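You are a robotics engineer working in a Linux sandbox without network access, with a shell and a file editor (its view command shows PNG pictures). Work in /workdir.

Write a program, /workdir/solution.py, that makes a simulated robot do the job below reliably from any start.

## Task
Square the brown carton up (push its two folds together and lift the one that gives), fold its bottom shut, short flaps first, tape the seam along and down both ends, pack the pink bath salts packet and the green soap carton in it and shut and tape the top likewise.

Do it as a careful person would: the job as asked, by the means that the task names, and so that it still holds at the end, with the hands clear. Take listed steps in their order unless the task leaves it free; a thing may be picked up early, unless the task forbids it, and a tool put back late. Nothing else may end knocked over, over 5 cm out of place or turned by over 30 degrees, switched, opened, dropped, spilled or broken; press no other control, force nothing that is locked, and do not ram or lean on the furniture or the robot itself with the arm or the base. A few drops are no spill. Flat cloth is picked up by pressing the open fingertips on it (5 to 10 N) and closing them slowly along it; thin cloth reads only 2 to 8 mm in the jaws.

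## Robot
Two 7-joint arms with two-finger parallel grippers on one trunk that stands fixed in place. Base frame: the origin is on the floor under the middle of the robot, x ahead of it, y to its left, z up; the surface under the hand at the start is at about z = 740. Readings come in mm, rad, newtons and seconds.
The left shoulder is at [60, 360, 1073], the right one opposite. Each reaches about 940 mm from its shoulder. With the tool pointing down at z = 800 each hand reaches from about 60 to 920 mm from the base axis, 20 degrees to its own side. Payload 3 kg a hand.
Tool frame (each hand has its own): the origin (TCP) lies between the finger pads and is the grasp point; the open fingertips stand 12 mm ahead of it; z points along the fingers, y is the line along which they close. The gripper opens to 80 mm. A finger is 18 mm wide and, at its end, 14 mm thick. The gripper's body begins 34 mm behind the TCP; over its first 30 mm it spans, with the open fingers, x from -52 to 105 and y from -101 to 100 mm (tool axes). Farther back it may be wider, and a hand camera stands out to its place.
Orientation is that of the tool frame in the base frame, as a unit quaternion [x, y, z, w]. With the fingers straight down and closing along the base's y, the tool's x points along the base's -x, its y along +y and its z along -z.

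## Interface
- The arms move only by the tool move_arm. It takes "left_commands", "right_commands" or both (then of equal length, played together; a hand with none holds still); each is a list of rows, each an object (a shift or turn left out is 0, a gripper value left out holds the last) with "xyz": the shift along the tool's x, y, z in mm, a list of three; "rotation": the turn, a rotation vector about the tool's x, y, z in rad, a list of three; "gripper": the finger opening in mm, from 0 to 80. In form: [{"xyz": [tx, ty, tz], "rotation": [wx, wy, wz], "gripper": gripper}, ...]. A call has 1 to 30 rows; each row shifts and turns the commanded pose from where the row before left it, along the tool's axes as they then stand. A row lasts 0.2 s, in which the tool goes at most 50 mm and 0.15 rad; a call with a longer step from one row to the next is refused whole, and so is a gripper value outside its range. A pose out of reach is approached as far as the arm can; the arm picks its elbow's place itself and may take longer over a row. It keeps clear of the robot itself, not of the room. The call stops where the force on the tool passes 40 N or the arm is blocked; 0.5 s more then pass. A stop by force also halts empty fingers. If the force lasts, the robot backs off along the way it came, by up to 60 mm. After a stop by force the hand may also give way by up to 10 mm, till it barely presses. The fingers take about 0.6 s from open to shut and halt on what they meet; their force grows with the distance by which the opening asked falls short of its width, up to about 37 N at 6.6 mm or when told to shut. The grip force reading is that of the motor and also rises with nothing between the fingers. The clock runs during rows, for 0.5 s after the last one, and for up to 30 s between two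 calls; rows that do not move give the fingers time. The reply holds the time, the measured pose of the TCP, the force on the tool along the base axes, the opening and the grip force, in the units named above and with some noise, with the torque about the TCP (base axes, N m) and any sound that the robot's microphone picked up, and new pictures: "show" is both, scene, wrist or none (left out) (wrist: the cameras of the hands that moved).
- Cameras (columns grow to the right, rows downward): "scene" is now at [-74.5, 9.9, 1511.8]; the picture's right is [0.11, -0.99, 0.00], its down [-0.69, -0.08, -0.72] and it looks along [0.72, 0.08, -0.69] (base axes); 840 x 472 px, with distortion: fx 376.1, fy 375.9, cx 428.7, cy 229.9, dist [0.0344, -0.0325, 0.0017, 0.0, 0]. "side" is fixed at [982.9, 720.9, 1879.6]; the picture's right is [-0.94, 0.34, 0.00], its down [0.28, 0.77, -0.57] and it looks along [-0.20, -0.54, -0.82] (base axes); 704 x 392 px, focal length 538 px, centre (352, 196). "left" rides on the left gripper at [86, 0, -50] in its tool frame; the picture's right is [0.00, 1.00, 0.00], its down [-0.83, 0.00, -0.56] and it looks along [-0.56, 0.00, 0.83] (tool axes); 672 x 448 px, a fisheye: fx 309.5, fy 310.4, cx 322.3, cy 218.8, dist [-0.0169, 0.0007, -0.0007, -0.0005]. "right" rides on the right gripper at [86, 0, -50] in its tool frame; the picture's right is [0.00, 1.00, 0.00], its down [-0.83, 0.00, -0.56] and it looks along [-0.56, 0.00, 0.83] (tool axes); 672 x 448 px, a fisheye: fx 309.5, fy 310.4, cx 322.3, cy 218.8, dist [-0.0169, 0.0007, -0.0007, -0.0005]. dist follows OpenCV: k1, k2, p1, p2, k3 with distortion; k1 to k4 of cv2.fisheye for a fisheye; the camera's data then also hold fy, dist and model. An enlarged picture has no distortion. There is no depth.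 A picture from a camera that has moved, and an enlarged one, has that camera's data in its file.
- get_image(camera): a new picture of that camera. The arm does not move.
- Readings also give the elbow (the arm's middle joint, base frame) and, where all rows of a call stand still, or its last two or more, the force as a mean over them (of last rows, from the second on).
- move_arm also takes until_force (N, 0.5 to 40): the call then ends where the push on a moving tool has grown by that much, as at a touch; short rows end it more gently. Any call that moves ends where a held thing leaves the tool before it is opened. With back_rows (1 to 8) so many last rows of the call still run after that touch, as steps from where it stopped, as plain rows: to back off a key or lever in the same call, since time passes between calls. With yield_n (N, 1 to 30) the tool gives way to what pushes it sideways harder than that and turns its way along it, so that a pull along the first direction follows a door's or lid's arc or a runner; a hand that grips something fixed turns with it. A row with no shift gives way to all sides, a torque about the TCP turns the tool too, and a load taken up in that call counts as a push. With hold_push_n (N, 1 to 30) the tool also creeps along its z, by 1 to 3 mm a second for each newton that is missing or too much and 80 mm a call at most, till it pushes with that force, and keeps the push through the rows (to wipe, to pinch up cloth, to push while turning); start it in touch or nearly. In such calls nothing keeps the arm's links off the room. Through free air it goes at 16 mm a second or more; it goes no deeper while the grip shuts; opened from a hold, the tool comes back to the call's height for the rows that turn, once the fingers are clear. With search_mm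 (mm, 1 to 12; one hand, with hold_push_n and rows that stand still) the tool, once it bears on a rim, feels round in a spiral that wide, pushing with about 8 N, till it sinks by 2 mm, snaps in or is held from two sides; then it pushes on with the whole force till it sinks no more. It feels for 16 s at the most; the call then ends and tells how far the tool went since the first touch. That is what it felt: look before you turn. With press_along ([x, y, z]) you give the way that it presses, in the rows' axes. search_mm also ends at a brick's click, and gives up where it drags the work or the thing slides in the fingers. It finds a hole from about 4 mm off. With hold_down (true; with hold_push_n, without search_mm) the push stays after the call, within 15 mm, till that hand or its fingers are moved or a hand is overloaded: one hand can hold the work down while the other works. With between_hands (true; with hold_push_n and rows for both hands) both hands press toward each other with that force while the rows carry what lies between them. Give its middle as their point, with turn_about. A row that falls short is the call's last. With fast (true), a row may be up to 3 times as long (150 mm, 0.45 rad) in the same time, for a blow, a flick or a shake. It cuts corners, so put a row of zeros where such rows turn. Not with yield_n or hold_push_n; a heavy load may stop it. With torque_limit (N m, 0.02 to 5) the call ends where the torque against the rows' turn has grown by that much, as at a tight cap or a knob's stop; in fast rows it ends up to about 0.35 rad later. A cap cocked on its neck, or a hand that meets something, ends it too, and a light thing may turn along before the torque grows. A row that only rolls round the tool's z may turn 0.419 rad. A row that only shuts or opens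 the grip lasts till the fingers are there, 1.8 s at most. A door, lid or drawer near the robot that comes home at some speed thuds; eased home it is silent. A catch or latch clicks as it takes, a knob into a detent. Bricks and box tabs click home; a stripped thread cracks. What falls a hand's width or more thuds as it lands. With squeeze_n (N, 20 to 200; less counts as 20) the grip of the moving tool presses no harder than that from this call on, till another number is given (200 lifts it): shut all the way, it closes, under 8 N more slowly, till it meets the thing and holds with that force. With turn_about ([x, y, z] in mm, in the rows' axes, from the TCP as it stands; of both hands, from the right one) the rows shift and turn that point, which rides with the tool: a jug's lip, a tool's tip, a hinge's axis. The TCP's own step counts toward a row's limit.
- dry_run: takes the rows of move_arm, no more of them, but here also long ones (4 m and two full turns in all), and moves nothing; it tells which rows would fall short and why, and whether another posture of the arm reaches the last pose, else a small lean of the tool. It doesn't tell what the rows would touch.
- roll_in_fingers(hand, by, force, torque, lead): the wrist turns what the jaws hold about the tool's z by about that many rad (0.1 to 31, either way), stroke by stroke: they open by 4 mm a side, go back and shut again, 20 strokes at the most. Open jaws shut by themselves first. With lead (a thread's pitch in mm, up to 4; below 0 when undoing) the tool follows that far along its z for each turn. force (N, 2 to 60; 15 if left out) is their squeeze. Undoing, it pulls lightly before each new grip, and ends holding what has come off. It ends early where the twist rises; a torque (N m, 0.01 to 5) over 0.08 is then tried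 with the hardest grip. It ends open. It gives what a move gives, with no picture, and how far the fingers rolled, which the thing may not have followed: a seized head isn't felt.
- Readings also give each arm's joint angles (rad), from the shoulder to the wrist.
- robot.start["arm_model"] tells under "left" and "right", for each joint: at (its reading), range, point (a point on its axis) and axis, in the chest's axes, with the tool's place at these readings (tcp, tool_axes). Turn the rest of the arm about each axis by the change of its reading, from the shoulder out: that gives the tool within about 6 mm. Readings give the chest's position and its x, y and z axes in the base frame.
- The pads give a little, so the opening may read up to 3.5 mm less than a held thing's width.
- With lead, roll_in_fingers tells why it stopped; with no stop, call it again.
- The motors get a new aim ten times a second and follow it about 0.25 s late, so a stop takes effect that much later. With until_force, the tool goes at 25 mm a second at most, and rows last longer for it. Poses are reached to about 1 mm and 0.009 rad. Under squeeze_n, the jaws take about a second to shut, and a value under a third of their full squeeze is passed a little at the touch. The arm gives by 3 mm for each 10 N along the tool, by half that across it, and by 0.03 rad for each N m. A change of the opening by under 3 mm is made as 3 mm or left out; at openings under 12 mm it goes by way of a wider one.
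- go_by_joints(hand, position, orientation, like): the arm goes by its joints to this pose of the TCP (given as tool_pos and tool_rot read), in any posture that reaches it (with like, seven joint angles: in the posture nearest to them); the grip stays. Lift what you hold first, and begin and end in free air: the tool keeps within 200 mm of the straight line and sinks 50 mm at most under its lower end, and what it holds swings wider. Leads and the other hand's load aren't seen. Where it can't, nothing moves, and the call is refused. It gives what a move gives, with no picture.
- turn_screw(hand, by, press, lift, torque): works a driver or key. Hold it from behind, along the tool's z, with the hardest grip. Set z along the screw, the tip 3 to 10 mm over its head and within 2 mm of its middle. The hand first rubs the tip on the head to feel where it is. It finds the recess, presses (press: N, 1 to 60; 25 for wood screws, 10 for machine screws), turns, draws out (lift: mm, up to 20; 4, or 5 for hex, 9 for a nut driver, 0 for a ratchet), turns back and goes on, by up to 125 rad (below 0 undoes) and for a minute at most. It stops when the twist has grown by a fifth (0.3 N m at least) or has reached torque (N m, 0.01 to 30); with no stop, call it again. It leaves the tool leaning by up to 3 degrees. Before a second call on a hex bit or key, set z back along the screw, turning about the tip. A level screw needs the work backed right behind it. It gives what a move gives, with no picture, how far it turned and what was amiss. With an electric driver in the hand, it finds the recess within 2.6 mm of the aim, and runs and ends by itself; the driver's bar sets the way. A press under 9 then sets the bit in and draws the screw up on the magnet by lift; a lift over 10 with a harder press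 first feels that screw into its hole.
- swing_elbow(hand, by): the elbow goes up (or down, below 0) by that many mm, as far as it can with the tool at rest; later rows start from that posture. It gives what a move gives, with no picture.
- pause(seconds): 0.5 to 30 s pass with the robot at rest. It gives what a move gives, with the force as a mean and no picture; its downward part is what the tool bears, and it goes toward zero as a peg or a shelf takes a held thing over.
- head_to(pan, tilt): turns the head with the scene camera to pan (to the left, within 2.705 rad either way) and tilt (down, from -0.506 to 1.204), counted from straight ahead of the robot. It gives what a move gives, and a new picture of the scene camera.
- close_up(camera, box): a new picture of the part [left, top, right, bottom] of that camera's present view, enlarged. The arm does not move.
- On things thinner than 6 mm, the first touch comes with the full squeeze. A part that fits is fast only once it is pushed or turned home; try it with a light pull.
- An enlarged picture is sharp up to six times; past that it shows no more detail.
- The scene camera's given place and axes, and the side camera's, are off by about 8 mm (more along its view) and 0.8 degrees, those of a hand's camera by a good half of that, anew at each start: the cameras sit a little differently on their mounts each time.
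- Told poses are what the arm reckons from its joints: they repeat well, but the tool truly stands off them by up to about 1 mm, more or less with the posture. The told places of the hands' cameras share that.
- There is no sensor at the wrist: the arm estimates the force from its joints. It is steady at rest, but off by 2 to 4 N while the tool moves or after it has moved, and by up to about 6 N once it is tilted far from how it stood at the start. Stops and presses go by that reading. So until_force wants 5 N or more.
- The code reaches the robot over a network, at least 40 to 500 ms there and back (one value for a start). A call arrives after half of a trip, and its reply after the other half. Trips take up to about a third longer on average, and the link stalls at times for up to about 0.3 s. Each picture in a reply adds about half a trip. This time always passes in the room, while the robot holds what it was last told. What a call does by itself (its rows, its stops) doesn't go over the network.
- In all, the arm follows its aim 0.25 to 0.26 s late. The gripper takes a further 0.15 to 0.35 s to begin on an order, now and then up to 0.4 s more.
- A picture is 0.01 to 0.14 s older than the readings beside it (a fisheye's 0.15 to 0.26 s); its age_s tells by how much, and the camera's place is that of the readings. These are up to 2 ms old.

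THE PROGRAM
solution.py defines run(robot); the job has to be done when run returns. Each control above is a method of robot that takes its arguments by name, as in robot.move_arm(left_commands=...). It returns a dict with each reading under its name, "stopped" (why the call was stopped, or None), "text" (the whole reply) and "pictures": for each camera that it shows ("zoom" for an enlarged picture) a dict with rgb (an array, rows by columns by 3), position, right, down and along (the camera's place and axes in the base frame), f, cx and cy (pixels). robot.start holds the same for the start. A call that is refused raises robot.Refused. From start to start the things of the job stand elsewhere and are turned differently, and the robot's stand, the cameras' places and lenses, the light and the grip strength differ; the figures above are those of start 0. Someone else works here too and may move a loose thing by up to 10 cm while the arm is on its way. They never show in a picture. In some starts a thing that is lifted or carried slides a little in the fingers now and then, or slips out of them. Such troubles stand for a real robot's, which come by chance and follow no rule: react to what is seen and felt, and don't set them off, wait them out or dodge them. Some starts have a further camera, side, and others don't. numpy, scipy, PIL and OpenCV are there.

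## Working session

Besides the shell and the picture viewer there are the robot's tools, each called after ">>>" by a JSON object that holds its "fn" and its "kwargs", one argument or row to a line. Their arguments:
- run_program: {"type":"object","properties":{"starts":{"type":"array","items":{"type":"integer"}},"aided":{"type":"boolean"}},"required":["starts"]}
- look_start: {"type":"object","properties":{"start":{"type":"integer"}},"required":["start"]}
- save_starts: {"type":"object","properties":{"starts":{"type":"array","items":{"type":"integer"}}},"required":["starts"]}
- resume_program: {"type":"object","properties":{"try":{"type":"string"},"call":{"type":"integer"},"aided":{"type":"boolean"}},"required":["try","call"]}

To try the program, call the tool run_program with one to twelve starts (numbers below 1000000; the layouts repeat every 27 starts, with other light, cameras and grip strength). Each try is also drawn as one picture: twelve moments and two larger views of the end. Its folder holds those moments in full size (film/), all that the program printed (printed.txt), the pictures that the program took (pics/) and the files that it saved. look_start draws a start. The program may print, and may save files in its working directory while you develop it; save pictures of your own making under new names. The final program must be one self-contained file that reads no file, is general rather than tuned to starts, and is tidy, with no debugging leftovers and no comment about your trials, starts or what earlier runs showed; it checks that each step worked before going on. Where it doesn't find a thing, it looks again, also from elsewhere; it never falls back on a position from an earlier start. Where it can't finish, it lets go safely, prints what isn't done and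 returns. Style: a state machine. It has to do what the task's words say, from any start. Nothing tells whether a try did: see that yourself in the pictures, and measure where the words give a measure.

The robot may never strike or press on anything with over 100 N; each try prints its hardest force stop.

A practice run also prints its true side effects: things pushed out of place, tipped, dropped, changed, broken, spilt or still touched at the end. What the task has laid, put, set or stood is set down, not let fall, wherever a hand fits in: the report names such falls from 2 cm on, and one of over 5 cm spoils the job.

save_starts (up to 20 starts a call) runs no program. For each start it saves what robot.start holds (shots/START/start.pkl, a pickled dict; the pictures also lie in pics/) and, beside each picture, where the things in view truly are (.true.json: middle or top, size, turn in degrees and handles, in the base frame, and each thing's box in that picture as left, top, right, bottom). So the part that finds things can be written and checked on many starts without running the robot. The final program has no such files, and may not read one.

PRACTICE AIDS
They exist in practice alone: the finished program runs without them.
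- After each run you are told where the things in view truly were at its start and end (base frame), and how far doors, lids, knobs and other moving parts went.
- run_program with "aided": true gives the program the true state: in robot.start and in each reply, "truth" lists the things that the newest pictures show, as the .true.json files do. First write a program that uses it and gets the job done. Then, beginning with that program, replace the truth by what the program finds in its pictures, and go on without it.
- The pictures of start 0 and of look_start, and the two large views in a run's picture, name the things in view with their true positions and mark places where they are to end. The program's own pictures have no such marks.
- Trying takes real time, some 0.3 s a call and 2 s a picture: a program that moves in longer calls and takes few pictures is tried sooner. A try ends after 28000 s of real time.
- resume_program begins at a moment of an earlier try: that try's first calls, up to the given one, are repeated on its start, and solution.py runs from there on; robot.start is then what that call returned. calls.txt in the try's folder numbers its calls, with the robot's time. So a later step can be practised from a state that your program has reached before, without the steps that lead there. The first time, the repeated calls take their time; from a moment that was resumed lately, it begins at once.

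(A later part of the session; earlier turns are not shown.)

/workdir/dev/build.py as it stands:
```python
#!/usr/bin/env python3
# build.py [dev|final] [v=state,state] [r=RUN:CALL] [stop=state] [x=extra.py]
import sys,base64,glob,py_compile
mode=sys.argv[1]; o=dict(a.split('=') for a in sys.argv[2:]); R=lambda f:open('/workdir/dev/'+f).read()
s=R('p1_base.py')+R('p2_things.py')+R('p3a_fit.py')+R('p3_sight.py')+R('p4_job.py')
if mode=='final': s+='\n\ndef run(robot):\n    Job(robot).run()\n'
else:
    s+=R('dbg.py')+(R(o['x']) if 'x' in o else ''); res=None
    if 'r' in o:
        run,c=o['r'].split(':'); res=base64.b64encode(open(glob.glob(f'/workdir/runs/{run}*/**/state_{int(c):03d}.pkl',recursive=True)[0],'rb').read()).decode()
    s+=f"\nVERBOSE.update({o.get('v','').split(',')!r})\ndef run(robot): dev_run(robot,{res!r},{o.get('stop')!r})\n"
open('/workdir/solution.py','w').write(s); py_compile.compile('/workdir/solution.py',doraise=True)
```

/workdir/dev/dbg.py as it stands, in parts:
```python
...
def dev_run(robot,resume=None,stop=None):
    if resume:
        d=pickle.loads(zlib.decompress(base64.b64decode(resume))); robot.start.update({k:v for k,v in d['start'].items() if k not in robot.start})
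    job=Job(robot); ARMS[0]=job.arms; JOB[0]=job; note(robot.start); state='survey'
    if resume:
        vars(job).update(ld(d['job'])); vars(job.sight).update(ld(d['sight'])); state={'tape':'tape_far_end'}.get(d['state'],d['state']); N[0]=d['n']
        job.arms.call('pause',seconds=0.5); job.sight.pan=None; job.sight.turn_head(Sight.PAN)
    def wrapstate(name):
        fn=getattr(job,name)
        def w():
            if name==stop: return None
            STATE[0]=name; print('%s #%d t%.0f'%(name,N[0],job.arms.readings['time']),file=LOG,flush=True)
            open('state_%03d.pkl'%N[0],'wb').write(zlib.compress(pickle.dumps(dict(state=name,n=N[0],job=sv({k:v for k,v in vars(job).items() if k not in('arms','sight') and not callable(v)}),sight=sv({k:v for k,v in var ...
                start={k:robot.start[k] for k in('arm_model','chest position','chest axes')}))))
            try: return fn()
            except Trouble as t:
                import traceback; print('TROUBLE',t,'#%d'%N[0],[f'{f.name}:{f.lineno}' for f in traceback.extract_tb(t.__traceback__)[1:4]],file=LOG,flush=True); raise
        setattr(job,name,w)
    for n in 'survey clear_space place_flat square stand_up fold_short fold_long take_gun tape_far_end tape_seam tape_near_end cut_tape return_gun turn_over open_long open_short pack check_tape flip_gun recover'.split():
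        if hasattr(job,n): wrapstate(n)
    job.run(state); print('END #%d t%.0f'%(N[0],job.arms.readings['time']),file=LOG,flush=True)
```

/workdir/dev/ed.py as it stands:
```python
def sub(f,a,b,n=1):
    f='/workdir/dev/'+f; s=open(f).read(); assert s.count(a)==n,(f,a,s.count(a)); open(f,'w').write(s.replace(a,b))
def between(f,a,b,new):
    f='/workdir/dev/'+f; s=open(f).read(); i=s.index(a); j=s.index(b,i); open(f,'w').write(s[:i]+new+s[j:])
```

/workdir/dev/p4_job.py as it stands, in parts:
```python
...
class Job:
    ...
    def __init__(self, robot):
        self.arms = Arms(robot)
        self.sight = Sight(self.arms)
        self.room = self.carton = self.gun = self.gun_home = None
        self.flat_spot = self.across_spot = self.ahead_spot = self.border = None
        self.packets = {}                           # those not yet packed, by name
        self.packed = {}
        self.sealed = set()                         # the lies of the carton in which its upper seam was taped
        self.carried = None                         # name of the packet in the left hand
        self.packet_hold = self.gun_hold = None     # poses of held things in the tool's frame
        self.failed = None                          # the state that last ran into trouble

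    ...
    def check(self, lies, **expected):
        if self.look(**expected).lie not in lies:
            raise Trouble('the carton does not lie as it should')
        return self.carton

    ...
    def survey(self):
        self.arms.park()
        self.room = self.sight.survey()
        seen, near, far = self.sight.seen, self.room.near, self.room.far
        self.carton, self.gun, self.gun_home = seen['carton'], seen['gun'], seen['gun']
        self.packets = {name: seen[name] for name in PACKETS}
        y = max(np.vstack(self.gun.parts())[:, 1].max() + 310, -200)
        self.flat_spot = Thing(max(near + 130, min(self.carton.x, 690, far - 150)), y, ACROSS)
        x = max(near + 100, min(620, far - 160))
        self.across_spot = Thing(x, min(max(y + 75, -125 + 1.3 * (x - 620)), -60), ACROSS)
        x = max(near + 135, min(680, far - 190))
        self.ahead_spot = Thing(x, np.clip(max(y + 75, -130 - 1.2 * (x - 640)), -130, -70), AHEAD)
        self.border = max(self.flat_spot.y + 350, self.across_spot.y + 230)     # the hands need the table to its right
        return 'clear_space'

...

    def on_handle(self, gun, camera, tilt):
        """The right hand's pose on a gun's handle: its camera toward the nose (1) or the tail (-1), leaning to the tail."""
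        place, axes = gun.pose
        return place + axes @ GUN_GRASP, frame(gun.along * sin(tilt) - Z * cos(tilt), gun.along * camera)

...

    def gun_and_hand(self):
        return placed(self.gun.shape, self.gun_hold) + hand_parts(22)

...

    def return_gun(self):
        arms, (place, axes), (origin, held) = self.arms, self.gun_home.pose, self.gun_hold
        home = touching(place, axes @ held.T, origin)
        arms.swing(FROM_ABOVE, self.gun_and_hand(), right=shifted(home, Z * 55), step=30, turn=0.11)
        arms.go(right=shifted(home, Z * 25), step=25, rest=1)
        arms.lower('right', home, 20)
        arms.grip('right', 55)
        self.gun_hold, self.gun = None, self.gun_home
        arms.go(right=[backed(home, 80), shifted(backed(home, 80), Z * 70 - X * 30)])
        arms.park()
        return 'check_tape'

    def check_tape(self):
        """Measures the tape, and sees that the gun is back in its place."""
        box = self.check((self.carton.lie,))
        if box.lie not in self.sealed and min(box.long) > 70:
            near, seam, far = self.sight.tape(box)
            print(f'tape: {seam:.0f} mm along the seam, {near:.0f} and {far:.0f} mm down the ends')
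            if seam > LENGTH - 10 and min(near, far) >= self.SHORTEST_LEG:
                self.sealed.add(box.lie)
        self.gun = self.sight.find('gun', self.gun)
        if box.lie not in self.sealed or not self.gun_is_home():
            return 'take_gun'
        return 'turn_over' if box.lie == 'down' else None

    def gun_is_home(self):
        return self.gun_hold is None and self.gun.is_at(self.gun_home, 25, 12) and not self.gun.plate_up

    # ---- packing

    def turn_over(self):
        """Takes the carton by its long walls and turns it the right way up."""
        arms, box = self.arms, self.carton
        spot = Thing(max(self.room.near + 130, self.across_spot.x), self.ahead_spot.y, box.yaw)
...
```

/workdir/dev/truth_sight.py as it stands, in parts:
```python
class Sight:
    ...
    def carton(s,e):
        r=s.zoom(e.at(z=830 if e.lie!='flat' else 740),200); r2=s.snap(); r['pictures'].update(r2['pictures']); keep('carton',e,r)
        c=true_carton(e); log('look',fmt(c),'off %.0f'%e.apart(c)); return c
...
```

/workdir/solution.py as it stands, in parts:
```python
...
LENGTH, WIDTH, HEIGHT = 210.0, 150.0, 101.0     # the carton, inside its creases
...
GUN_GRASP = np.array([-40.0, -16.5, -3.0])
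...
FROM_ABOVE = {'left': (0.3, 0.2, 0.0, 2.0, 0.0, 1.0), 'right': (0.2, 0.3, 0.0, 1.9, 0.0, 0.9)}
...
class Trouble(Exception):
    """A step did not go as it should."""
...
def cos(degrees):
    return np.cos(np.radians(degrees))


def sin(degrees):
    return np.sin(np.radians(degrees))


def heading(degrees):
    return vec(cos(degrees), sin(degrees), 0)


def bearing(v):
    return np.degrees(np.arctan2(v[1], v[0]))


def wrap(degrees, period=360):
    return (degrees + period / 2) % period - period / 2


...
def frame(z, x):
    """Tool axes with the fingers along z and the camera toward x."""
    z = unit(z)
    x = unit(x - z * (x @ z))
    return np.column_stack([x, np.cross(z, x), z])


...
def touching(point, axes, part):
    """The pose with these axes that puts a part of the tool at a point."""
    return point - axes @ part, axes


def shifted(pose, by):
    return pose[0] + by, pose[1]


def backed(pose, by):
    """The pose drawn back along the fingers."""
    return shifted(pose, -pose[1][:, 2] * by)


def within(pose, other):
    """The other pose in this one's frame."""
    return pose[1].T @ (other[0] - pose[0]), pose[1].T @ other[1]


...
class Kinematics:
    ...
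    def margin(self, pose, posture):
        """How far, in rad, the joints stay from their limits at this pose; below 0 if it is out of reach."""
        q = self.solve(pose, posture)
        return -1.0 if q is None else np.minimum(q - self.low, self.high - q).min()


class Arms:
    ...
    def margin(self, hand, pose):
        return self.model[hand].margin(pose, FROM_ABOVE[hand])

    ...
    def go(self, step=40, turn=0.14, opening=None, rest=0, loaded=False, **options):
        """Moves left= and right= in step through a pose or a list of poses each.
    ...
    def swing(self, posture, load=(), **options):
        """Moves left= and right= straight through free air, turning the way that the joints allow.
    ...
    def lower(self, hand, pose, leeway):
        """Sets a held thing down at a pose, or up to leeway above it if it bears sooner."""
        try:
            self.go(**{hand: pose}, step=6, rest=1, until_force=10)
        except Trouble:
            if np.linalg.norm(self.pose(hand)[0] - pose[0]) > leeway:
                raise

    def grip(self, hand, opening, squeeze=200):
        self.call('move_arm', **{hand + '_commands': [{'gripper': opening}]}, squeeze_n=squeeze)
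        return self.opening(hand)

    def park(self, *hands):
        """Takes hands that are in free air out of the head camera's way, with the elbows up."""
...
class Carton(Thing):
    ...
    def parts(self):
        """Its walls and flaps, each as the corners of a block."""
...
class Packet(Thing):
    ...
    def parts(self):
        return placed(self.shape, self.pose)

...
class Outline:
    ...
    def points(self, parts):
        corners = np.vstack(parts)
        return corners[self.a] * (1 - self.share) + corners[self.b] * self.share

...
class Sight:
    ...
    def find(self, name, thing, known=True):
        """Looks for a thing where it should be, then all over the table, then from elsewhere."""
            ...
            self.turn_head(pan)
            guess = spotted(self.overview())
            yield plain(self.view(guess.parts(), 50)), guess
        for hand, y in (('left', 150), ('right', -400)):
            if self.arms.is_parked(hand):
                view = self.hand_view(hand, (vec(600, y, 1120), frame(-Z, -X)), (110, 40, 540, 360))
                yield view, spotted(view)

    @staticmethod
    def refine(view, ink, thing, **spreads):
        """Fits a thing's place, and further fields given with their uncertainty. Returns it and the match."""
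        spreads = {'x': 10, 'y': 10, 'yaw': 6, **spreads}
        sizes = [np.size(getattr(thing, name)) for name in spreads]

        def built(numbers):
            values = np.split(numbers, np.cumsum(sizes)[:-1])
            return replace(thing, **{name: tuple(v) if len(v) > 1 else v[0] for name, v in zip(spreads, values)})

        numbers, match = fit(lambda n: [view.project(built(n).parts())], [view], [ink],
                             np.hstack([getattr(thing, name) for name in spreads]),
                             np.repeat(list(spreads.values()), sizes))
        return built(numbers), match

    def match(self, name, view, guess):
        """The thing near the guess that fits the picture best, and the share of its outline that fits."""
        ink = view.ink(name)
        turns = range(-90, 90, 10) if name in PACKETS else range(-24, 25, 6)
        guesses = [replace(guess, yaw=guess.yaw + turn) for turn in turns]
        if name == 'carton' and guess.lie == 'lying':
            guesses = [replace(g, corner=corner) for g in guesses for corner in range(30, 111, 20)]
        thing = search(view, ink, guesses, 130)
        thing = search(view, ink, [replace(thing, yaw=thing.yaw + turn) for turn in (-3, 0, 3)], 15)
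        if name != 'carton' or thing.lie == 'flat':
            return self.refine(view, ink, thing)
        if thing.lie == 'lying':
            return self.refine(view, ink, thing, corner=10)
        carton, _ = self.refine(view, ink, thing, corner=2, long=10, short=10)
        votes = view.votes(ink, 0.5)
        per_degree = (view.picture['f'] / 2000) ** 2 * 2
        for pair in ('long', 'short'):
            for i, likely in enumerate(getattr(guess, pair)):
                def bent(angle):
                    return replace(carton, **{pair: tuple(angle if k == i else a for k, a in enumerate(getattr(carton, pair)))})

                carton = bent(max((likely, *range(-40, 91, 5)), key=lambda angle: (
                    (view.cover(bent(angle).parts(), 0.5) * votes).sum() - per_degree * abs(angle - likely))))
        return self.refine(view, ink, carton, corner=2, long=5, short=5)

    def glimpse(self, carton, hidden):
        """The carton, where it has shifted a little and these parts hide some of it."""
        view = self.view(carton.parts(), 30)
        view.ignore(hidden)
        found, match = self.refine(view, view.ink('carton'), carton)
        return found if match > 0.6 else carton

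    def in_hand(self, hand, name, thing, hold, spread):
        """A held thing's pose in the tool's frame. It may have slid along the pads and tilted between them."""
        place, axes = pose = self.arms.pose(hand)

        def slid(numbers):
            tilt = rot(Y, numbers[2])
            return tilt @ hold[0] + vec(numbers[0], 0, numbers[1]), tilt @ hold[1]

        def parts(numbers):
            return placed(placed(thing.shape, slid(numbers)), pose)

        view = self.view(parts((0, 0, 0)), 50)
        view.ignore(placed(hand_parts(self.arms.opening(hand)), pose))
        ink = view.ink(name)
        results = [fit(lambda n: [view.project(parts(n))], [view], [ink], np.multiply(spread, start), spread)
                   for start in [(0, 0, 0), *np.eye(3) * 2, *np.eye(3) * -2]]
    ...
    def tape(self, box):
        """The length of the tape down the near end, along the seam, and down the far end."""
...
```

```bash
cd /workdir/dev; python3 - <<'EOF'
from ed import *
between('p4_job.py','    def on_handle(','    def gun_and_hand(','''    @staticmethod
    def on_handle(gun, camera=-1, tilt=0, back=0):
        """The right hand's pose on a gun's handle; as for taping, unless told otherwise.

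        Its camera is toward the nose (1) or the tail (-1); it may lean to the tail, and hold farther back.
        """
        place, axes = gun.pose
        return place + axes @ (GUN_GRASP - X * back), frame(gun.along * sin(tilt) - Z * cos(tilt), gun.along * camera)

    def within_reach(self, hand, pose):
        outward = heading(bearing(pose[0] - self.arms.model[hand].points[0]))
        return all(self.arms.margin(hand, probe) > 0.15 for probe in (shifted(pose, outward * 15), pose, backed(pose, 80)))

    def grip_handle(self, pose):
        arms = self.arms
        arms.swing(FROM_ABOVE, right=shifted(backed(pose, 80), Z * 100 - X * 30), opening=55)
        arms.go(right=[backed(pose, 80), backed(pose, 50)])
        arms.go(right=pose, step=15, rest=1, until_force=14)
        if not 19 < arms.grip('right', 0) < 25:
            raise Trouble('the fingers did not close on the handle')

    def release_handle(self):
        arms = self.arms
        arms.grip('right', 55)
        self.gun_hold, pose = None, backed(arms.pose('right'), 80)
        arms.go(right=[pose, shifted(pose, Z * 70 - X * 30)])

    def slide_gun(self, goal):
        """Slides the gun over the table by its handle."""
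        gun = self.gun
        stops = [replace(gun, x=gun.x + (goal.x - gun.x) * f, y=gun.y + (goal.y - gun.y) * f,
                         yaw=gun.yaw + wrap(goal.yaw - gun.yaw) * f) for f in np.linspace(0, 1, 7)]
        ways = [(camera, tilt, back) for tilt, back in ((0, 0), (12, 20), (12, 85), (22, 85)) for camera in (-1, 1)]
        way = next((way for way in ways if all(self.within_reach('right', self.on_handle(stop, *way)) for stop in stops[::2])), None)
        if not way:
            raise Trouble('there is no way to take the gun')
        self.grip_handle(self.on_handle(gun, *way))
        self.arms.go(right=[shifted(self.on_handle(stop, *way), Z * 2) for stop in stops], step=15, turn=0.08, rest=1, loaded=True)
        self.gun = stops[-1]
        self.release_handle()
        self.arms.park('right')

    def take_gun(self):
        """Takes the gun by its handle. If it lies awkwardly, it is first slid to a handy place."""
        self.gun = self.sight.find('gun', self.gun)
        pose = self.on_handle(self.gun)
        if not self.within_reach('right', pose):
            self.slide_gun(self.gun_spot)
            return 'take_gun'
        self.grip_handle(pose)
        self.gun_hold = within(pose, self.gun.pose)
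        self.arms.go(right=shifted(pose, Z * 50), step=8, loaded=True)
        return 'tape_far_end'

''')
between('p4_job.py','    def return_gun(','    def gun_is_home(','''    def return_gun(self):
        arms, (place, axes), (origin, held) = self.arms, self.gun_spot.pose, self.gun_hold
        lying = touching(place, axes @ held.T, origin)
        arms.swing(FROM_ABOVE, self.gun_and_hand(), right=shifted(lying, Z * 55), step=30, turn=0.11)
        arms.go(right=shifted(lying, Z * 25), step=25, rest=1)
        arms.lower('right', lying, 20)
        self.gun = self.gun_spot
        self.release_handle()
        arms.park()
        return 'check_tape'

    def check_tape(self):
        """Measures the tape along the seam and down both ends."""
        box = self.check((self.carton.lie,))
        self.gun = self.sight.find('gun', self.gun)
        if box.lie not in self.sealed and min(box.long) > 70:
            near, seam, far = self.sight.tape(box)
            print(f'tape: {seam:.0f} mm along the seam, {near:.0f} and {far:.0f} mm down the ends')
            if seam > LENGTH - 10 and min(near, far) >= self.SHORTEST_LEG:
                self.sealed.add(box.lie)
        if box.lie not in self.sealed:
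            return 'take_gun'
        return 'turn_over' if box.lie == 'down' else 'tidy_up'

    def tidy_up(self):
        """Sees that the gun lies where it was found."""
        self.gun = self.sight.find('gun', self.gun)
        if self.gun_is_home():
            return None
        self.slide_gun(self.gun_home)
        return 'tidy_up'

''')
sub('p4_job.py','''        self.room = self.carton = self.gun = self.gun_home = None
        self.flat_spot = self.across_spot = self.ahead_spot = self.border = None''','''        self.room = self.carton = self.gun = self.gun_home = None
        self.flat_spot = self.across_spot = self.ahead_spot = self.gun_spot = self.border = None''')
sub('p4_job.py','''        y = max(np.vstack(self.gun.parts())''','''        spots = [replace(self.gun, x=self.gun.x - nearer) for nearer in range(0, 200, 20)]
        self.gun_spot = next((spot for spot in spots if self.within_reach('right', shifted(self.on_handle(spot), X * 10))), spots[-1])
        y = max(np.vstack(self.gun.parts())''')
sub('dbg.py','check_tape flip_gun','check_tape tidy_up flip_gun')
EOF
./build.py dev; grep -n "def \|^class" ../solution.py | wc -l
```

```text
192
```

>>> {"fn": "run_program", "kwargs": {
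  "starts": [0,1,2,5,9,13,15,3,7,8,11,18],
  "aided": true
}}

```text
start 0: the program ran to its end; ended at 982 s after 480 calls; force stops 1, the hardest at 40 N; side effects: none; picture: runs/053_start0/film.png
truly, at the start (base frame, mm): brown carton middle [662.0, -4.0, 742.0], turned -84.0 degrees; pink bath salts packet middle [844.0, 250.0, 761.0], turned -119.0 degrees; brown carton inside top [617.0, -9.0, 818.0], turned -84.0 degrees; green soap carton middle [839.0, 110.0, 756.0], turned 48.0 degrees; brown carton back bottom flap middle [588.0, -162.0, 751.0], turned to 0.0 degrees (shut 90.0, open 0.0); brown carton back wall middle [677.0, -153.0, 751.0], turned to 178.0 degrees (shut 90.0, open 0.0); brown carton back top flap middle [765.0, -145.0, 751.0], turned to 0.0 degrees (shut 90.0, open 0.0); brown carton front bottom flap middle [573.0, -13.0, 742.0], turned to 0.0 degrees (shut 90.0, open 0.0); brown carton left bottom flap middle [574.0, 17.0, 748.0], turned to 0.0 degrees (shut 90.0, open 0.0); brown carton left wall middle [659.0, 26.0, 748.0], turned to 2.0 degrees (shut 90.0, open 0.0); brown carton front top flap middle [750.0, 4.0, 742.0], turned to 0.0 degrees (shut 90.0, open 0.0); brown carton left top flap middle [743.0, 34.0, 748.0], turned to 0.0 degrees (shut 90.0, open 0.0)
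truly, at the end (base frame, mm): brown carton middle [676.0, -142.0, 792.0], turned 160.0 degrees; pink bath salts packet middle [706.0, -58.0, 764.0], turned -110.0 degrees; brown carton inside top [702.0, -69.0, 748.0], turned 160.0 degrees; green soap carton middle [706.0, -56.0, 801.0], turned 70.0 degrees
truly, parts that move: brown carton back bottom flap turns from 90 (shut) to 0 (open) degrees: 0 at the start, 0 to 90.3 on the way, 90 at the end; brown carton back wall turns from 90 (shut) to 0 (open) degrees: 178 at the start, 45 to 178 on the way, 90.6 at the end; brown carton back top flap turns from 90 (shut) to 0 (open) degrees: 0 at the start, -53.2 to 90.3 on the way, 90.3 at the end; brown carton front bottom flap turns from 90 (shut) to 0 (open) degrees: 0 at the start, 0 to 90.3 on the way, 90 at the end; brown carton left bottom flap turns from 90 (shut) to 0 (open) degrees: 0 at the start, -0.2 to 153.2 on the way, 89.7 at the end; brown carton left wall turns from 90 (shut) to 0 (open) degrees: 2 at the start, 2 to 135.1 on the way, 89.4 at the end; brown carton front top flap turns from 90 (shut) to 0 (open) degrees: 0 at the start, -53.6 to 90.3 on the way, 90.3 at the end; brown carton left top flap turns from 90 (shut) to 0 (open) degrees: 0 at the start, -24.8 to 158.1 on the way, 90 at the end
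square: the arm was stopped: stopped in row 12 (left hand): the force on the tool passed its limit at 40 N (the readings are from after the stop); the commanded pose is now the measured one
place_flat: the carton does not lie as it should
square: the carton did not stay square
square: the carton did not stay square
square: the carton did not stay square
tape: 213 mm along the seam, 62 and 58 mm down the ends
pack: the arm was stopped: stopped in row 4 (left hand): the held thing left the tool; the commanded pose is now the measured one
return_gun: the arm was stopped: stopped in row 25 (right hand): the held thing left the tool; the commanded pose is now the measured one
tape: 213 mm along the seam, 90 and 90 mm down the ends
The carton is packed, and taped at the bottom and the top.

start 1: the program ran to its end; ended at 387 s after 171 calls; force stops 3, the hardest at 40 N; side effects: none; picture: runs/053_start1/film.png
truly, at the start (base frame, mm): brown carton middle [629.0, -193.0, 742.0], turned -80.0 degrees; pink bath salts packet middle [625.0, 48.0, 761.0], turned 55.0 degrees; brown carton inside top [585.0, -200.0, 818.0], turned -80.0 degrees; green soap carton middle [518.0, 118.0, 756.0], turned 81.0 degrees; brown carton back bottom flap middle [566.0, -356.0, 751.0], turned to 0.0 degrees (shut 90.0, open 0.0); brown carton right bottom flap middle [575.0, -385.0, 744.0], turned to -0.0 degrees (shut 90.0, open 0.0); brown carton back wall middle [654.0, -340.0, 751.0], turned to 178.0 degrees (shut 90.0, open 0.0); red tape gun middle [671.0, -532.0, 769.0], turned 36.0 degrees; brown carton front bottom flap middle [541.0, -208.0, 742.0], turned to 0.0 degrees (shut 90.0, open 0.0); brown carton left bottom flap middle [540.0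, -177.0, 748.0], turned to 0.0 degrees (shut 90.0, open 0.0); brown carton back top flap middle [742.0, -325.0, 751.0], turned to 0.0 degrees (shut 90.0, open 0.0); brown carton right top flap middle [743.0, -356.0, 744.0], turned to -0.0 degrees (shut 90.0, open 0.0); brown carton left top flap middle [707.0, -149.0, 748.0], turned to 0.0 degrees (shut 90.0, open 0.0); brown carton left wall middle [623.0, -163.0, 748.0], turned to 2.0 degrees (shut 90.0, open 0.0); carton leaflet middle [951.0, -102.0, 873.0], turned -78.0 degrees; brown carton front top flap middle [716.0, -178.0, 742.0], turned to 0.0 degrees (shut 90.0, open 0.0)
truly, at the end (base frame, mm): brown carton middle [639.0, -33.0, 742.0], turned -89.0 degrees; pink bath salts packet middle [639.0, 276.0, 761.0], turned 0.0 degrees; brown carton inside top [594.0, -34.0, 818.0], turned -89.0 degrees; green soap carton middle [495.0, 252.0, 756.0], turned -1.0 degrees; red tape gun middle [671.0, -532.0, 769.0], turned 36.0 degrees
truly, parts that move: brown carton back bottom flap turns from 90 (shut) to 0 (open) degrees: 0 at the start, -0.2 to 0 on the way, -0.2 at the end; brown carton right bottom flap turns from 90 (shut) to 0 (open) degrees: -0 at the start, -0 to 0.9 on the way, 0.9 at the end; brown carton back wall turns from 90 (shut) to 0 (open) degrees: 178 at the start, 143.9 to 178 on the way, 167.8 at the end; brown carton front bottom flap turns from 90 (shut) to 0 (open) degrees: 0 at the start, 0 to 0.1 on the way, 0 at the end; brown carton left bottom flap turns from 90 (shut) to 0 (open) degrees: 0 at the start, 0 to 0.4 on the way, 0.4 at the end; brown carton back top flap turns from 90 (shut) to 0 (open) degrees: 0 at the start, 0 to 0.2 on the way, 0.2 at the end; brown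 carton right top flap turns from 90 (shut) to 0 (open) degrees: -0 at the start, -0 to 0.6 on the way, 0.6 at the end; brown carton left top flap turns from 90 (shut) to 0 (open) degrees: 0 at the start, 0 to 0.4 on the way, 0.4 at the end
square: the arm was stopped: stopped in row 11 (left hand): the force on the tool passed its limit at 40 N (the readings are from after the stop); the commanded pose is now the measured one
square: the carton did not stay square
square: the carton did not stay square
square: the arm was stopped: stopped in row 14 (left hand): the force on the tool passed its limit at 40 N (the readings are from after the stop); the commanded pose is now the measured one
square: the carton did not stay square
square: the carton did not stay square
square: the arm was stopped: stopped in row 15 (left hand): the force on the tool passed its limit at 40 N (the readings are from after the stop); the commanded pose is now the measured one
square: the carton did not stay square
Not done: squaring the carton, shutting and taping the bottom, packing the pink packet, packing the green packet, shutting and taping the top.

start 2: the program ran to its end; ended at 789 s after 355 calls; force stops 1, the hardest at 40 N; side effects: none; picture: runs/053_start2/film.png
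truly, at the start (base frame, mm): brown carton middle [705.0, -175.0, 742.0], turned -90.0 degrees; pink bath salts packet middle [881.0, 32.0, 761.0], turned -58.0 degrees; brown carton inside top [660.0, -175.0, 818.0], turned -90.0 degrees; green soap carton middle [578.0, 64.0, 756.0], turned 20.0 degrees; brown carton back bottom flap middle [616.0, -325.0, 751.0], turned to 0.0 degrees (shut 90.0, open 0.0); brown carton right bottom flap middle [620.0, -355.0, 744.0], turned to -0.0 degrees (shut 90.0, open 0.0); brown carton back wall middle [705.0, -325.0, 751.0], turned to 178.0 degrees (shut 90.0, open 0.0); brown carton front bottom flap middle [616.0, -175.0, 742.0], turned to 0.0 degrees (shut 90.0, open 0.0); brown carton back top flap middle [794.0, -325.0, 751.0], turned to 0.0 degrees (shut 90.0, open 0.0); brown carton left bottom flap middle [620.0, -145.0, 748.0], turned to 0.0 degrees (shut 90.0, open 0.0); brown carton left wall middle [705.0, -145.0, 748.0], turned to 2.0 degrees (shut 90.0, open 0.0); brown carton front top flap middle [794.0, -175.0, 742.0], turned to 0.0 degrees (shut 90.0, open 0.0); brown carton left top flap middle [790.0, -145.0, 748.0], turned to 0.0 degrees (shut 90.0, open 0.0); red tape gun middle [744.0, -586.0, 769.0], turned 10.0 degrees
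truly, at the end (base frame, mm): brown carton middle [657.0, -200.0, 792.0], turned 161.0 degrees; pink bath salts packet middle [685.0, -115.0, 764.0], turned 71.0 degrees; brown carton inside top [683.0, -127.0, 748.0], turned 161.0 degrees; green soap carton middle [686.0, -114.0, 801.0], turned 71.0 degrees
truly, parts that move: brown carton back bottom flap turns from 90 (shut) to 0 (open) degrees: 0 at the start, 0 to 90.3 on the way, 90 at the end; brown carton right bottom flap turns from 90 (shut) to 0 (open) degrees: -0 at the start, -0 to 157.9 on the way, 89.7 at the end; brown carton back wall turns from 90 (shut) to 0 (open) degrees: 178 at the start, 45 to 178 on the way, 91.4 at the end; brown carton front bottom flap turns from 90 (shut) to 0 (open) degrees: 0 at the start, -2 to 90.3 on the way, 90 at the end; brown carton back top flap turns from 90 (shut) to 0 (open) degrees: 0 at the start, -53.6 to 90.3 on the way, 90.3 at the end; brown carton left bottom flap turns from 90 (shut) to 0 (open) degrees: 0 at the start, 0 to 155.1 on the way, 89.7 at the end; brown carton left wall turns from 90 (shut) to 0 (open) degrees: 2 at the start, 2 to 135.1 on the way, 88.6 at the end; brown carton front top flap turns from 90 (shut) to 0 (open) degrees: 0 at the start, -53.6 to 90.3 on the way, 90.3 at the end
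tape: 213 mm along the seam, 62 and 50 mm down the ends
pack: the arm was stopped: stopped in row 2 (left hand): the held thing left the tool; the commanded pose is now the measured one
tape: 213 mm along the seam, 90 and 90 mm down the ends
The carton is packed, and taped at the bottom and the top.

start 5: the program ran to its end; ended at 734 s after 348 calls; force stops 1, the hardest at 40 N; side effects: none; picture: runs/053_start5/film.png
truly, at the start (base frame, mm): brown carton middle [706.0, -223.0, 742.0], turned -108.0 degrees; pink bath salts packet middle [749.0, -30.0, 761.0], turned -90.0 degrees; brown carton inside top [664.0, -209.0, 818.0], turned -108.0 degrees; green soap carton middle [677.0, 101.0, 756.0], turned 141.0 degrees; brown carton back bottom flap middle [575.0, -338.0, 751.0], turned to 0.0 degrees (shut 90.0, open 0.0); brown carton right bottom flap middle [569.0, -367.0, 744.0], turned to -0.0 degrees (shut 90.0, open 0.0); brown carton back wall middle [659.0, -365.0, 751.0], turned to 178.0 degrees (shut 90.0, open 0.0); brown carton front bottom flap middle [622.0, -195.0, 742.0], turned to 0.0 degrees (shut 90.0, open 0.0); brown carton left bottom flap middle [635.0, -168.0, 748.0], turned to 0.0 degrees (shut 90.0, open 0.0); brown carton left wall middle [715.0, -194.0, 748.0], turned to 2.0 degrees (shut 90.0, open 0.0); brown carton back top flap middle [744.0, -393.0, 751.0], turned to 0.0 degrees (shut 90.0, open 0.0); brown carton front top flap middle [790.0, -250.0, 742.0], turned to 0.0 degrees (shut 90.0, open 0.0); brown carton left top flap middle [796.0, -220.0, 748.0], turned to 0.0 degrees (shut 90.0, open 0.0)
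truly, at the end (base frame, mm): brown carton middle [656.0, -199.0, 792.0], turned 160.0 degrees; pink bath salts packet middle [684.0, -115.0, 764.0], turned 70.0 degrees; brown carton inside top [682.0, -127.0, 748.0], turned 160.0 degrees; green soap carton middle [684.0, -113.0, 801.0], turned -110.0 degrees
truly, parts that move: brown carton back bottom flap turns from 90 (shut) to 0 (open) degrees: 0 at the start, 0 to 90.3 on the way, 90 at the end; brown carton right bottom flap turns from 90 (shut) to 0 (open) degrees: -0 at the start, -0 to 157.7 on the way, 89.7 at the end; brown carton back wall turns from 90 (shut) to 0 (open) degrees: 178 at the start, 45 to 178 on the way, 91.5 at the end; brown carton front bottom flap turns from 90 (shut) to 0 (open) degrees: 0 at the start, -1.8 to 90.3 on the way, 90 at the end; brown carton left bottom flap turns from 90 (shut) to 0 (open) degrees: 0 at the start, 0 to 153.7 on the way, 89.7 at the end; brown carton left wall turns from 90 (shut) to 0 (open) degrees: 2 at the start, 2 to 135.1 on the way, 88.5 at the end; brown carton back top flap turns from 90 (shut) to 0 (open) degrees: 0 at the start, -54.1 to 90.3 on the way, 90.3 at the end; brown carton front top flap turns from 90 (shut) to 0 (open) degrees: 0 at the start, -55.8 to 90.3 on the way, 90.2 at the end
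square: the arm was stopped: stopped in row 11 (left hand): the force on the tool passed its limit at 40 N (the readings are from after the stop); the commanded pose is now the measured one
tape: 213 mm along the seam, 62 and 62 mm down the ends
tape: 213 mm along the seam, 90 and 90 mm down the ends
The carton is packed, and taped at the bottom and the top.

start 9: the program ran to its end; ended at 357 s after 158 calls; force stops 7, the hardest at 40 N; side effects: none; picture: runs/053_start9/film.png
truly, at the start (base frame, mm): brown carton middle [732.0, -274.0, 742.0], turned -80.0 degrees; pink bath salts packet middle [787.0, 87.0, 761.0], turned 42.0 degrees; brown carton inside top [688.0, -282.0, 818.0], turned -80.0 degrees; green soap carton middle [630.0, -27.0, 756.0], turned 11.0 degrees; brown carton back bottom flap middle [670.0, -437.0, 751.0], turned to 0.0 degrees (shut 90.0, open 0.0); brown carton front bottom flap middle [644.0, -289.0, 742.0], turned to 0.0 degrees (shut 90.0, open 0.0); brown carton left bottom flap middle [643.0, -259.0, 748.0], turned to 0.0 degrees (shut 90.0, open 0.0); brown carton right bottom flap middle [679.0, -466.0, 744.0], turned to -0.0 degrees (shut 90.0, open 0.0); brown carton back wall middle [758.0, -421.0, 751.0], turned to 178.0 degrees (shut 90.0, open 0.0); brown carton left wall middle [726.0, -244.0, 748.0], turned to 2.0 degrees (shut 90.0, open 0.0); brown carton right wall middle [763.0, -451.0, 744.0], turned to 2.0 degrees (shut 90.0, open 0.0)
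truly, at the end (base frame, mm): brown carton middle [690.0, -111.0, 742.0], turned -90.0 degrees; pink bath salts packet middle [781.0, 198.0, 761.0], turned 0.0 degrees; brown carton inside top [645.0, -111.0, 818.0], turned -90.0 degrees; green soap carton middle [636.0, 199.0, 756.0], turned 0.0 degrees
truly, parts that move: brown carton back bottom flap turns from 90 (shut) to 0 (open) degrees: 0 at the start, 0 to 0 on the way, 0 at the end; brown carton front bottom flap turns from 90 (shut) to 0 (open) degrees: 0 at the start, 0 to 0.9 on the way, 0.8 at the end; brown carton left bottom flap turns from 90 (shut) to 0 (open) degrees: 0 at the start, -0.2 to 0 on the way, -0.2 at the end; brown carton right bottom flap turns from 90 (shut) to 0 (open) degrees: -0 at the start, -0 to 0.1 on the way, 0.1 at the end; brown carton back wall turns from 90 (shut) to 0 (open) degrees: 178 at the start, 146.8 to 178 on the way, 168.7 at the end; brown carton left wall turns from 90 (shut) to 0 (open) degrees: 2 at the start, 2 to 33.2 on the way, 11.3 at the end; brown carton right wall turns from 90 (shut) to 0 (open) degrees: 2 at the start, 2 to 33.2 on the way, 11.3 at the end; brown carton left top flap turns from 90 (shut) to 0 (open) degrees: 0 at the start, -0.1 to 0 on the way, -0.1 at the end
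square: the arm was stopped: stopped in row 12 (left hand): the force on the tool passed its limit at 40 N (the readings are from after the stop); the commanded pose is now the measured one
square: the arm was stopped: stopped in row 15 (left hand): the force on the tool passed its limit at 40 N (the readings are from after the stop); the commanded pose is now the measured one
square: the carton did not stay square
square: the arm was stopped: stopped in row 15 (left hand): the force on the tool passed its limit at 40 N (the readings are from after the stop); the commanded pose is now the measured one
square: the arm was stopped: stopped in row 14 (left hand): the force on the tool passed its limit at 40 N (the readings are from after the stop); the commanded pose is now the measured one
square: the arm was stopped: stopped in row 15 (left hand): the force on the tool passed its limit at 40 N (the readings are from after the stop); the commanded pose is now the measured one
square: the arm was stopped: stopped in row 15 (left hand): the force on the tool passed its limit at 40 N (the readings are from after the stop); the commanded pose is now the measured one
square: the arm was stopped: stopped in row 14 (left hand): the force on the tool passed its limit at 40 N (the readings are from after the stop); the commanded pose is now the measured one
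Not done: squaring the carton, shutting and taping the bottom, packing the pink packet, packing the green packet, shutting and taping the top.

start 13: the program ran to its end; ended at 758 s after 403 calls; force stops 0; side effects: none; picture: runs/053_start13/film.png
truly, at the start (base frame, mm): brown carton middle [706.0, -154.0, 742.0], turned -117.0 degrees; pink bath salts packet middle [747.0, 141.0, 761.0], turned -121.0 degrees; brown carton inside top [666.0, -134.0, 818.0], turned -117.0 degrees; green soap carton middle [862.0, 55.0, 756.0], turned 90.0 degrees; brown carton back bottom flap middle [559.0, -248.0, 751.0], turned to 0.0 degrees (shut 90.0, open 0.0); brown carton right bottom flap middle [549.0, -277.0, 744.0], turned to -0.0 degrees (shut 90.0, open 0.0); brown carton back wall middle [638.0, -288.0, 751.0], turned to 178.0 degrees (shut 90.0, open 0.0); brown carton front bottom flap middle [626.0, -115.0, 742.0], turned to 0.0 degrees (shut 90.0, open 0.0); brown carton left bottom flap middle [643.0, -89.0, 748.0], turned to 0.0 degrees (shut 90.0, open 0.0); brown carton back top flap middle [718.0, -328.0, 751.0], turned to 0.0 degrees (shut 90.0, open 0.0); brown carton left wall middle [719.0, -128.0, 748.0], turned to 2.0 degrees (shut 90.0, open 0.0); brown carton front top flap middle [785.0, -194.0, 742.0], turned to 0.0 degrees (shut 90.0, open 0.0); brown carton left top flap middle [795.0, -166.0, 748.0], turned to 0.0 degrees (shut 90.0, open 0.0)
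truly, at the end (base frame, mm): brown carton middle [658.0, -197.0, 792.0], turned 160.0 degrees; pink bath salts packet middle [688.0, -112.0, 764.0], turned -110.0 degrees; brown carton inside top [684.0, -125.0, 748.0], turned 160.0 degrees; green soap carton middle [688.0, -112.0, 801.0], turned -110.0 degrees
truly, parts that move: brown carton back bottom flap turns from 90 (shut) to 0 (open) degrees: 0 at the start, 0 to 90.3 on the way, 90 at the end; brown carton right bottom flap turns from 90 (shut) to 0 (open) degrees: -0 at the start, -0 to 151.5 on the way, 89.7 at the end; brown carton back wall turns from 90 (shut) to 0 (open) degrees: 178 at the start, 45 to 178 on the way, 90.3 at the end; brown carton front bottom flap turns from 90 (shut) to 0 (open) degrees: 0 at the start, -1.2 to 90.3 on the way, 90 at the end; brown carton left bottom flap turns from 90 (shut) to 0 (open) degrees: 0 at the start, 0 to 156.3 on the way, 89.7 at the end; brown carton back top flap turns from 90 (shut) to 0 (open) degrees: 0 at the start, -54.3 to 90.3 on the way, 90.3 at the end; brown carton left wall turns from 90 (shut) to 0 (open) degrees: 2 at the start, 2 to 135.1 on the way, 89.7 at the end; brown carton front top flap turns from 90 (shut) to 0 (open) degrees: 0 at the start, -54 to 90.3 on the way, 90.2 at the end
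clear_space: the arm was stopped: stopped in row 1 (left hand): the held thing left the tool; the commanded pose is now the measured one
tape: 213 mm along the seam, 62 and 58 mm down the ends
pack: the fingers did not close on the green packet
return_gun: the arm was stopped: stopped in row 21 (right hand): the held thing left the tool; the commanded pose is now the measured one
tape: 213 mm along the seam, 90 and 90 mm down the ends
The carton is packed, and taped at the bottom and the top.

start 15: the program ran to its end; ended at 332 s after 170 calls; force stops 5, the hardest at 40 N; side effects: none; picture: runs/053_start15/film.png
truly, at the start (base frame, mm): brown carton middle [682.0, -39.0, 742.0], turned -98.0 degrees; pink bath salts packet middle [600.0, 187.0, 761.0], turned -8.0 degrees; brown carton inside top [638.0, -33.0, 818.0], turned -98.0 degrees; green soap carton middle [515.0, 67.0, 756.0], turned -102.0 degrees; brown carton back bottom flap middle [574.0, -175.0, 751.0], turned to 0.0 degrees (shut 90.0, open 0.0); brown carton right bottom flap middle [574.0, -206.0, 744.0], turned to -0.0 degrees (shut 90.0, open 0.0); brown carton back wall middle [662.0, -188.0, 751.0], turned to 178.0 degrees (shut 90.0, open 0.0); brown carton right wall middle [658.0, -218.0, 744.0], turned to 2.0 degrees (shut 90.0, open 0.0); brown carton front bottom flap middle [594.0, -27.0, 742.0], turned to 0.0 degrees (shut 90.0, open 0.0); brown carton left bottom flap middle [602.0, 2.0, 748.0], turned to 0.0 degrees (shut 90.0, open 0.0); brown carton left wall middle [687.0, -9.0, 748.0], turned to 2.0 degrees (shut 90.0, open 0.0); brown carton back top flap middle [750.0, -200.0, 751.0], turned to 0.0 degrees (shut 90.0, open 0.0); brown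 carton front top flap middle [770.0, -51.0, 742.0], turned to 0.0 degrees (shut 90.0, open 0.0); brown carton left top flap middle [771.0, -21.0, 748.0], turned to 0.0 degrees (shut 90.0, open 0.0)
truly, at the end (base frame, mm): brown carton middle [672.0, -29.0, 742.0], turned -90.0 degrees; pink bath salts packet middle [637.0, 275.0, 761.0], turned 7.0 degrees; brown carton inside top [627.0, -29.0, 818.0], turned -90.0 degrees; green soap carton middle [496.0, 282.0, 756.0], turned 180.0 degrees
truly, parts that move: brown carton back bottom flap turns from 90 (shut) to 0 (open) degrees: 0 at the start, 0 to 0 on the way, 0 at the end; brown carton right bottom flap turns from 90 (shut) to 0 (open) degrees: -0 at the start, -0.1 to -0 on the way, -0.1 at the end; brown carton back wall turns from 90 (shut) to 0 (open) degrees: 178 at the start, 144.2 to 178 on the way, 168.4 at the end; brown carton right wall turns from 90 (shut) to 0 (open) degrees: 2 at the start, 2 to 35.8 on the way, 11.6 at the end; brown carton front bottom flap turns from 90 (shut) to 0 (open) degrees: 0 at the start, 0 to 0.4 on the way, 0.4 at the end; brown carton left bottom flap turns from 90 (shut) to 0 (open) degrees: 0 at the start, 0 to 0 on the way, 0 at the end; brown carton left wall turns from 90 (shut) to 0 (open) degrees: 2 at the start, 2 to 35.8 on the way, 11.6 at the end; brown carton back top flap turns from 90 (shut) to 0 (open) degrees: 0 at the start, 0 to 0 on the way, 0 at the end
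square: the arm was stopped: stopped in row 11 (left hand): the force on the tool passed its limit at 40 N (the readings are from after the stop); the commanded pose is now the measured one
place_flat: the carton does not lie as it should
square: the arm was stopped: stopped in row 15 (left hand): the force on the tool passed its limit at 40 N (the readings are from after the stop); the commanded pose is now the measured one
square: the arm was stopped: stopped in row 14 (left hand): the force on the tool passed its limit at 40 N (the readings are from after the stop); the commanded pose is now the measured one
square: the carton did not stay square
square: the carton did not stay square
square: the arm was stopped: stopped in row 15 (left hand): the force on the tool passed its limit at 40 N (the readings are from after the stop); the commanded pose is now the measured one
square: the carton did not stay square
square: the arm was stopped: stopped in row 14 (left hand): the force on the tool passed its limit at 40 N (the readings are from after the stop); the commanded pose is now the measured one
Not done: squaring the carton, shutting and taping the bottom, packing the pink packet, packing the green packet, shutting and taping the top.

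start 3: the program ran to its end; ended at 365 s after 162 calls; force stops 6, the hardest at 40 N; side effects: none; picture: runs/053_start3/film.png
truly, at the start (base frame, mm): brown carton middle [704.0, -72.0, 742.0], turned -82.0 degrees; pink bath salts packet middle [759.0, 188.0, 761.0], turned 134.0 degrees; brown carton inside top [660.0, -78.0, 818.0], turned -82.0 degrees; green soap carton middle [636.0, 114.0, 756.0], turned -140.0 degrees; brown carton back bottom flap middle [638.0, -233.0, 751.0], turned to 0.0 degrees (shut 90.0, open 0.0); brown carton right bottom flap middle [646.0, -262.0, 744.0], turned to -0.0 degrees (shut 90.0, open 0.0); brown carton front bottom flap middle [616.0, -85.0, 742.0], turned to 0.0 degrees (shut 90.0, open 0.0); brown carton left bottom flap middle [616.0, -54.0, 748.0], turned to 0.0 degrees (shut 90.0, open 0.0); brown carton back wall middle [726.0, -220.0, 751.0], turned to 178.0 degrees (shut 90.0, open 0.0); brown carton left wall middle [700.0, -42.0, 748.0], turned to 2.0 degrees (shut 90.0, open 0.0); red tape gun middle [736.0, -423.0, 769.0], turned 6.0 degrees; brown carton back top flap middle [814.0, -207.0, 751.0], turned to 0.0 degrees (shut 90.0, open 0.0); brown carton left top flap middle [784.0, -30.0, 748.0], turned to 0.0 degrees (shut 90.0, open 0.0)
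truly, at the end (base frame, mm): brown carton middle [688.0, 67.0, 742.0], turned -90.0 degrees; pink bath salts packet middle [739.0, 365.0, 761.0], turned 165.0 degrees; brown carton inside top [643.0, 67.0, 819.0], turned -90.0 degrees; green soap carton middle [590.0, 346.0, 756.0], turned -179.0 degrees
truly, parts that move: brown carton back bottom flap turns from 90 (shut) to 0 (open) degrees: 0 at the start, 0 to 0.1 on the way, 0.1 at the end; brown carton right bottom flap turns from 90 (shut) to 0 (open) degrees: -0 at the start, -0 to -0 on the way, 0 at the end; brown carton front bottom flap turns from 90 (shut) to 0 (open) degrees: 0 at the start, -0.2 to 0.1 on the way, -0.1 at the end; brown carton left bottom flap turns from 90 (shut) to 0 (open) degrees: 0 at the start, 0 to 0.4 on the way, 0.4 at the end; brown carton back wall turns from 90 (shut) to 0 (open) degrees: 178 at the start, 140.7 to 178 on the way, 167.3 at the end; brown carton left wall turns from 90 (shut) to 0 (open) degrees: 2 at the start, 2 to 39.3 on the way, 12.7 at the end; brown carton back top flap turns from 90 (shut) to 0 (open) degrees: 0 at the start, 0 to 0.1 on the way, 0.1 at the end; brown carton left top flap turns from 90 (shut) to 0 (open) degrees: 0 at the start, 0 to 0.4 on the way, 0.4 at the end
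square: the arm was stopped: stopped in row 13 (left hand): the force on the tool passed its limit at 40 N (the readings are from after the stop); the commanded pose is now the measured one
square: the carton did not stay square
square: the arm was stopped: stopped in row 14 (left hand): the force on the tool passed its limit at 40 N (the readings are from after the stop); the commanded pose is now the measured one
square: the arm was stopped: stopped in row 14 (left hand): the force on the tool passed its limit at 40 N (the readings are from after the stop); the commanded pose is now the measured one
square: the carton did not stay square
square: the arm was stopped: stopped in row 15 (left hand): the force on the tool passed its limit at 40 N (the readings are from after the stop); the commanded pose is now the measured one
square: the arm was stopped: stopped in row 15 (left hand): the force on the tool passed its limit at 40 N (the readings are from after the stop); the commanded pose is now the measured one
square: the arm was stopped: stopped in row 14 (left hand): the force on the tool passed its limit at 40 N (the readings are from after the stop); the commanded pose is now the measured one
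Not done: squaring the carton, shutting and taping the bottom, packing the pink packet, packing the green packet, shutting and taping the top.

start 7: the program ran to its end; ended at 667 s after 335 calls; force stops 0; side effects: none; picture: runs/053_start7/film.png
truly, at the start (base frame, mm): brown carton middle [719.0, -186.0, 742.0], turned -97.0 degrees; pink bath salts packet middle [777.0, 55.0, 761.0], turned -148.0 degrees; brown carton inside top [674.0, -181.0, 818.0], turned -97.0 degrees; green soap carton middle [614.0, 80.0, 756.0], turned -21.0 degrees; brown carton back bottom flap middle [612.0, -324.0, 751.0], turned to 0.0 degrees (shut 90.0, open 0.0); brown carton right bottom flap middle [612.0, -354.0, 744.0], turned to -0.0 degrees (shut 90.0, open 0.0); brown carton back wall middle [700.0, -335.0, 751.0], turned to 178.0 degrees (shut 90.0, open 0.0); brown carton front bottom flap middle [630.0, -175.0, 742.0], turned to 0.0 degrees (shut 90.0, open 0.0); brown carton left bottom flap middle [638.0, -146.0, 748.0], turned to 0.0 degrees (shut 90.0, open 0.0); brown carton left wall middle [722.0, -156.0, 748.0], turned to 2.0 degrees (shut 90.0, open 0.0); brown carton back top flap middle [788.0, -346.0, 751.0], turned to 0.0 degrees (shut 90.0, open 0.0); red tape gun middle [687.0, -602.0, 769.0], turned 31.0 degrees; brown carton front top flap middle [807.0, -197.0, 742.0], turned to 0.0 degrees (shut 90.0, open 0.0); brown carton left top flap middle [807.0, -167.0, 748.0], turned to 0.0 degrees (shut 90.0, open 0.0)
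truly, at the end (base frame, mm): brown carton middle [658.0, -198.0, 792.0], turned 160.0 degrees; pink bath salts packet middle [688.0, -114.0, 764.0], turned -110.0 degrees; brown carton inside top [685.0, -126.0, 748.0], turned 160.0 degrees; green soap carton middle [688.0, -114.0, 801.0], turned 70.0 degrees
truly, parts that move: brown carton back bottom flap turns from 90 (shut) to 0 (open) degrees: 0 at the start, 0 to 90.3 on the way, 90 at the end; brown carton right bottom flap turns from 90 (shut) to 0 (open) degrees: -0 at the start, -0 to 157.2 on the way, 89.7 at the end; brown carton back wall turns from 90 (shut) to 0 (open) degrees: 178 at the start, 45 to 178 on the way, 91.1 at the end; brown carton front bottom flap turns from 90 (shut) to 0 (open) degrees: 0 at the start, -2.1 to 90.3 on the way, 90 at the end; brown carton left bottom flap turns from 90 (shut) to 0 (open) degrees: 0 at the start, 0 to 153.9 on the way, 89.7 at the end; brown carton left wall turns from 90 (shut) to 0 (open) degrees: 2 at the start, 2 to 135.1 on the way, 88.9 at the end; brown carton back top flap turns from 90 (shut) to 0 (open) degrees: 0 at the start, -54.4 to 90.3 on the way, 90.3 at the end; brown carton front top flap turns from 90 (shut) to 0 (open) degrees: 0 at the start, -53.8 to 90.3 on the way, 90.3 at the end
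tape: 213 mm along the seam, 62 and 50 mm down the ends
tape: 213 mm along the seam, 90 and 90 mm down the ends
The carton is packed, and taped at the bottom and the top.

start 8: the program ran to its end; ended at 159 s after 122 calls; force stops 1, the hardest at 40 N; side effects: none; picture: runs/053_start8/film.png
truly, at the start (base frame, mm): brown carton middle [724.0, -241.0, 742.0], turned -86.0 degrees; pink bath salts packet middle [848.0, 39.0, 761.0], turned -83.0 degrees; brown carton inside top [679.0, -245.0, 818.0], turned -86.0 degrees; green soap carton middle [637.0, 42.0, 756.0], turned -55.0 degrees; brown carton back bottom flap middle [647.0, -398.0, 751.0], turned to 0.0 degrees (shut 90.0, open 0.0); brown carton front bottom flap middle [635.0, -248.0, 742.0], turned to 0.0 degrees (shut 90.0, open 0.0); brown carton left bottom flap middle [637.0, -218.0, 748.0], turned to 0.0 degrees (shut 90.0, open 0.0); brown carton right bottom flap middle [653.0, -427.0, 744.0], turned to -0.0 degrees (shut 90.0, open 0.0); brown carton back wall middle [735.0, -391.0, 751.0], turned to 178.0 degrees (shut 90.0, open 0.0); brown carton left wall middle [721.0, -211.0, 748.0], turned to 2.0 degrees (shut 90.0, open 0.0); brown carton back top flap middle [824.0, -384.0, 751.0], turned to 0.0 degrees (shut 90.0, open 0.0); brown carton left top flap middle [806.0, -205.0, 748.0], turned to 0.0 degrees (shut 90.0, open 0.0); brown carton front top flap middle [812.0, -234.0, 742.0], turned to 0.0 degrees (shut 90.0, open 0.0); red tape gun middle [767.0, -630.0, 769.0], turned 26.0 degrees
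truly, at the end (base frame, mm): brown carton middle [693.0, -88.0, 845.0], turned -89.0 degrees; pink bath salts packet middle [735.0, 190.0, 761.0], turned 1.0 degrees; brown carton inside top [649.0, -163.0, 863.0], turned -89.0 degrees; green soap carton middle [587.0, 190.0, 756.0], turned 0.0 degrees
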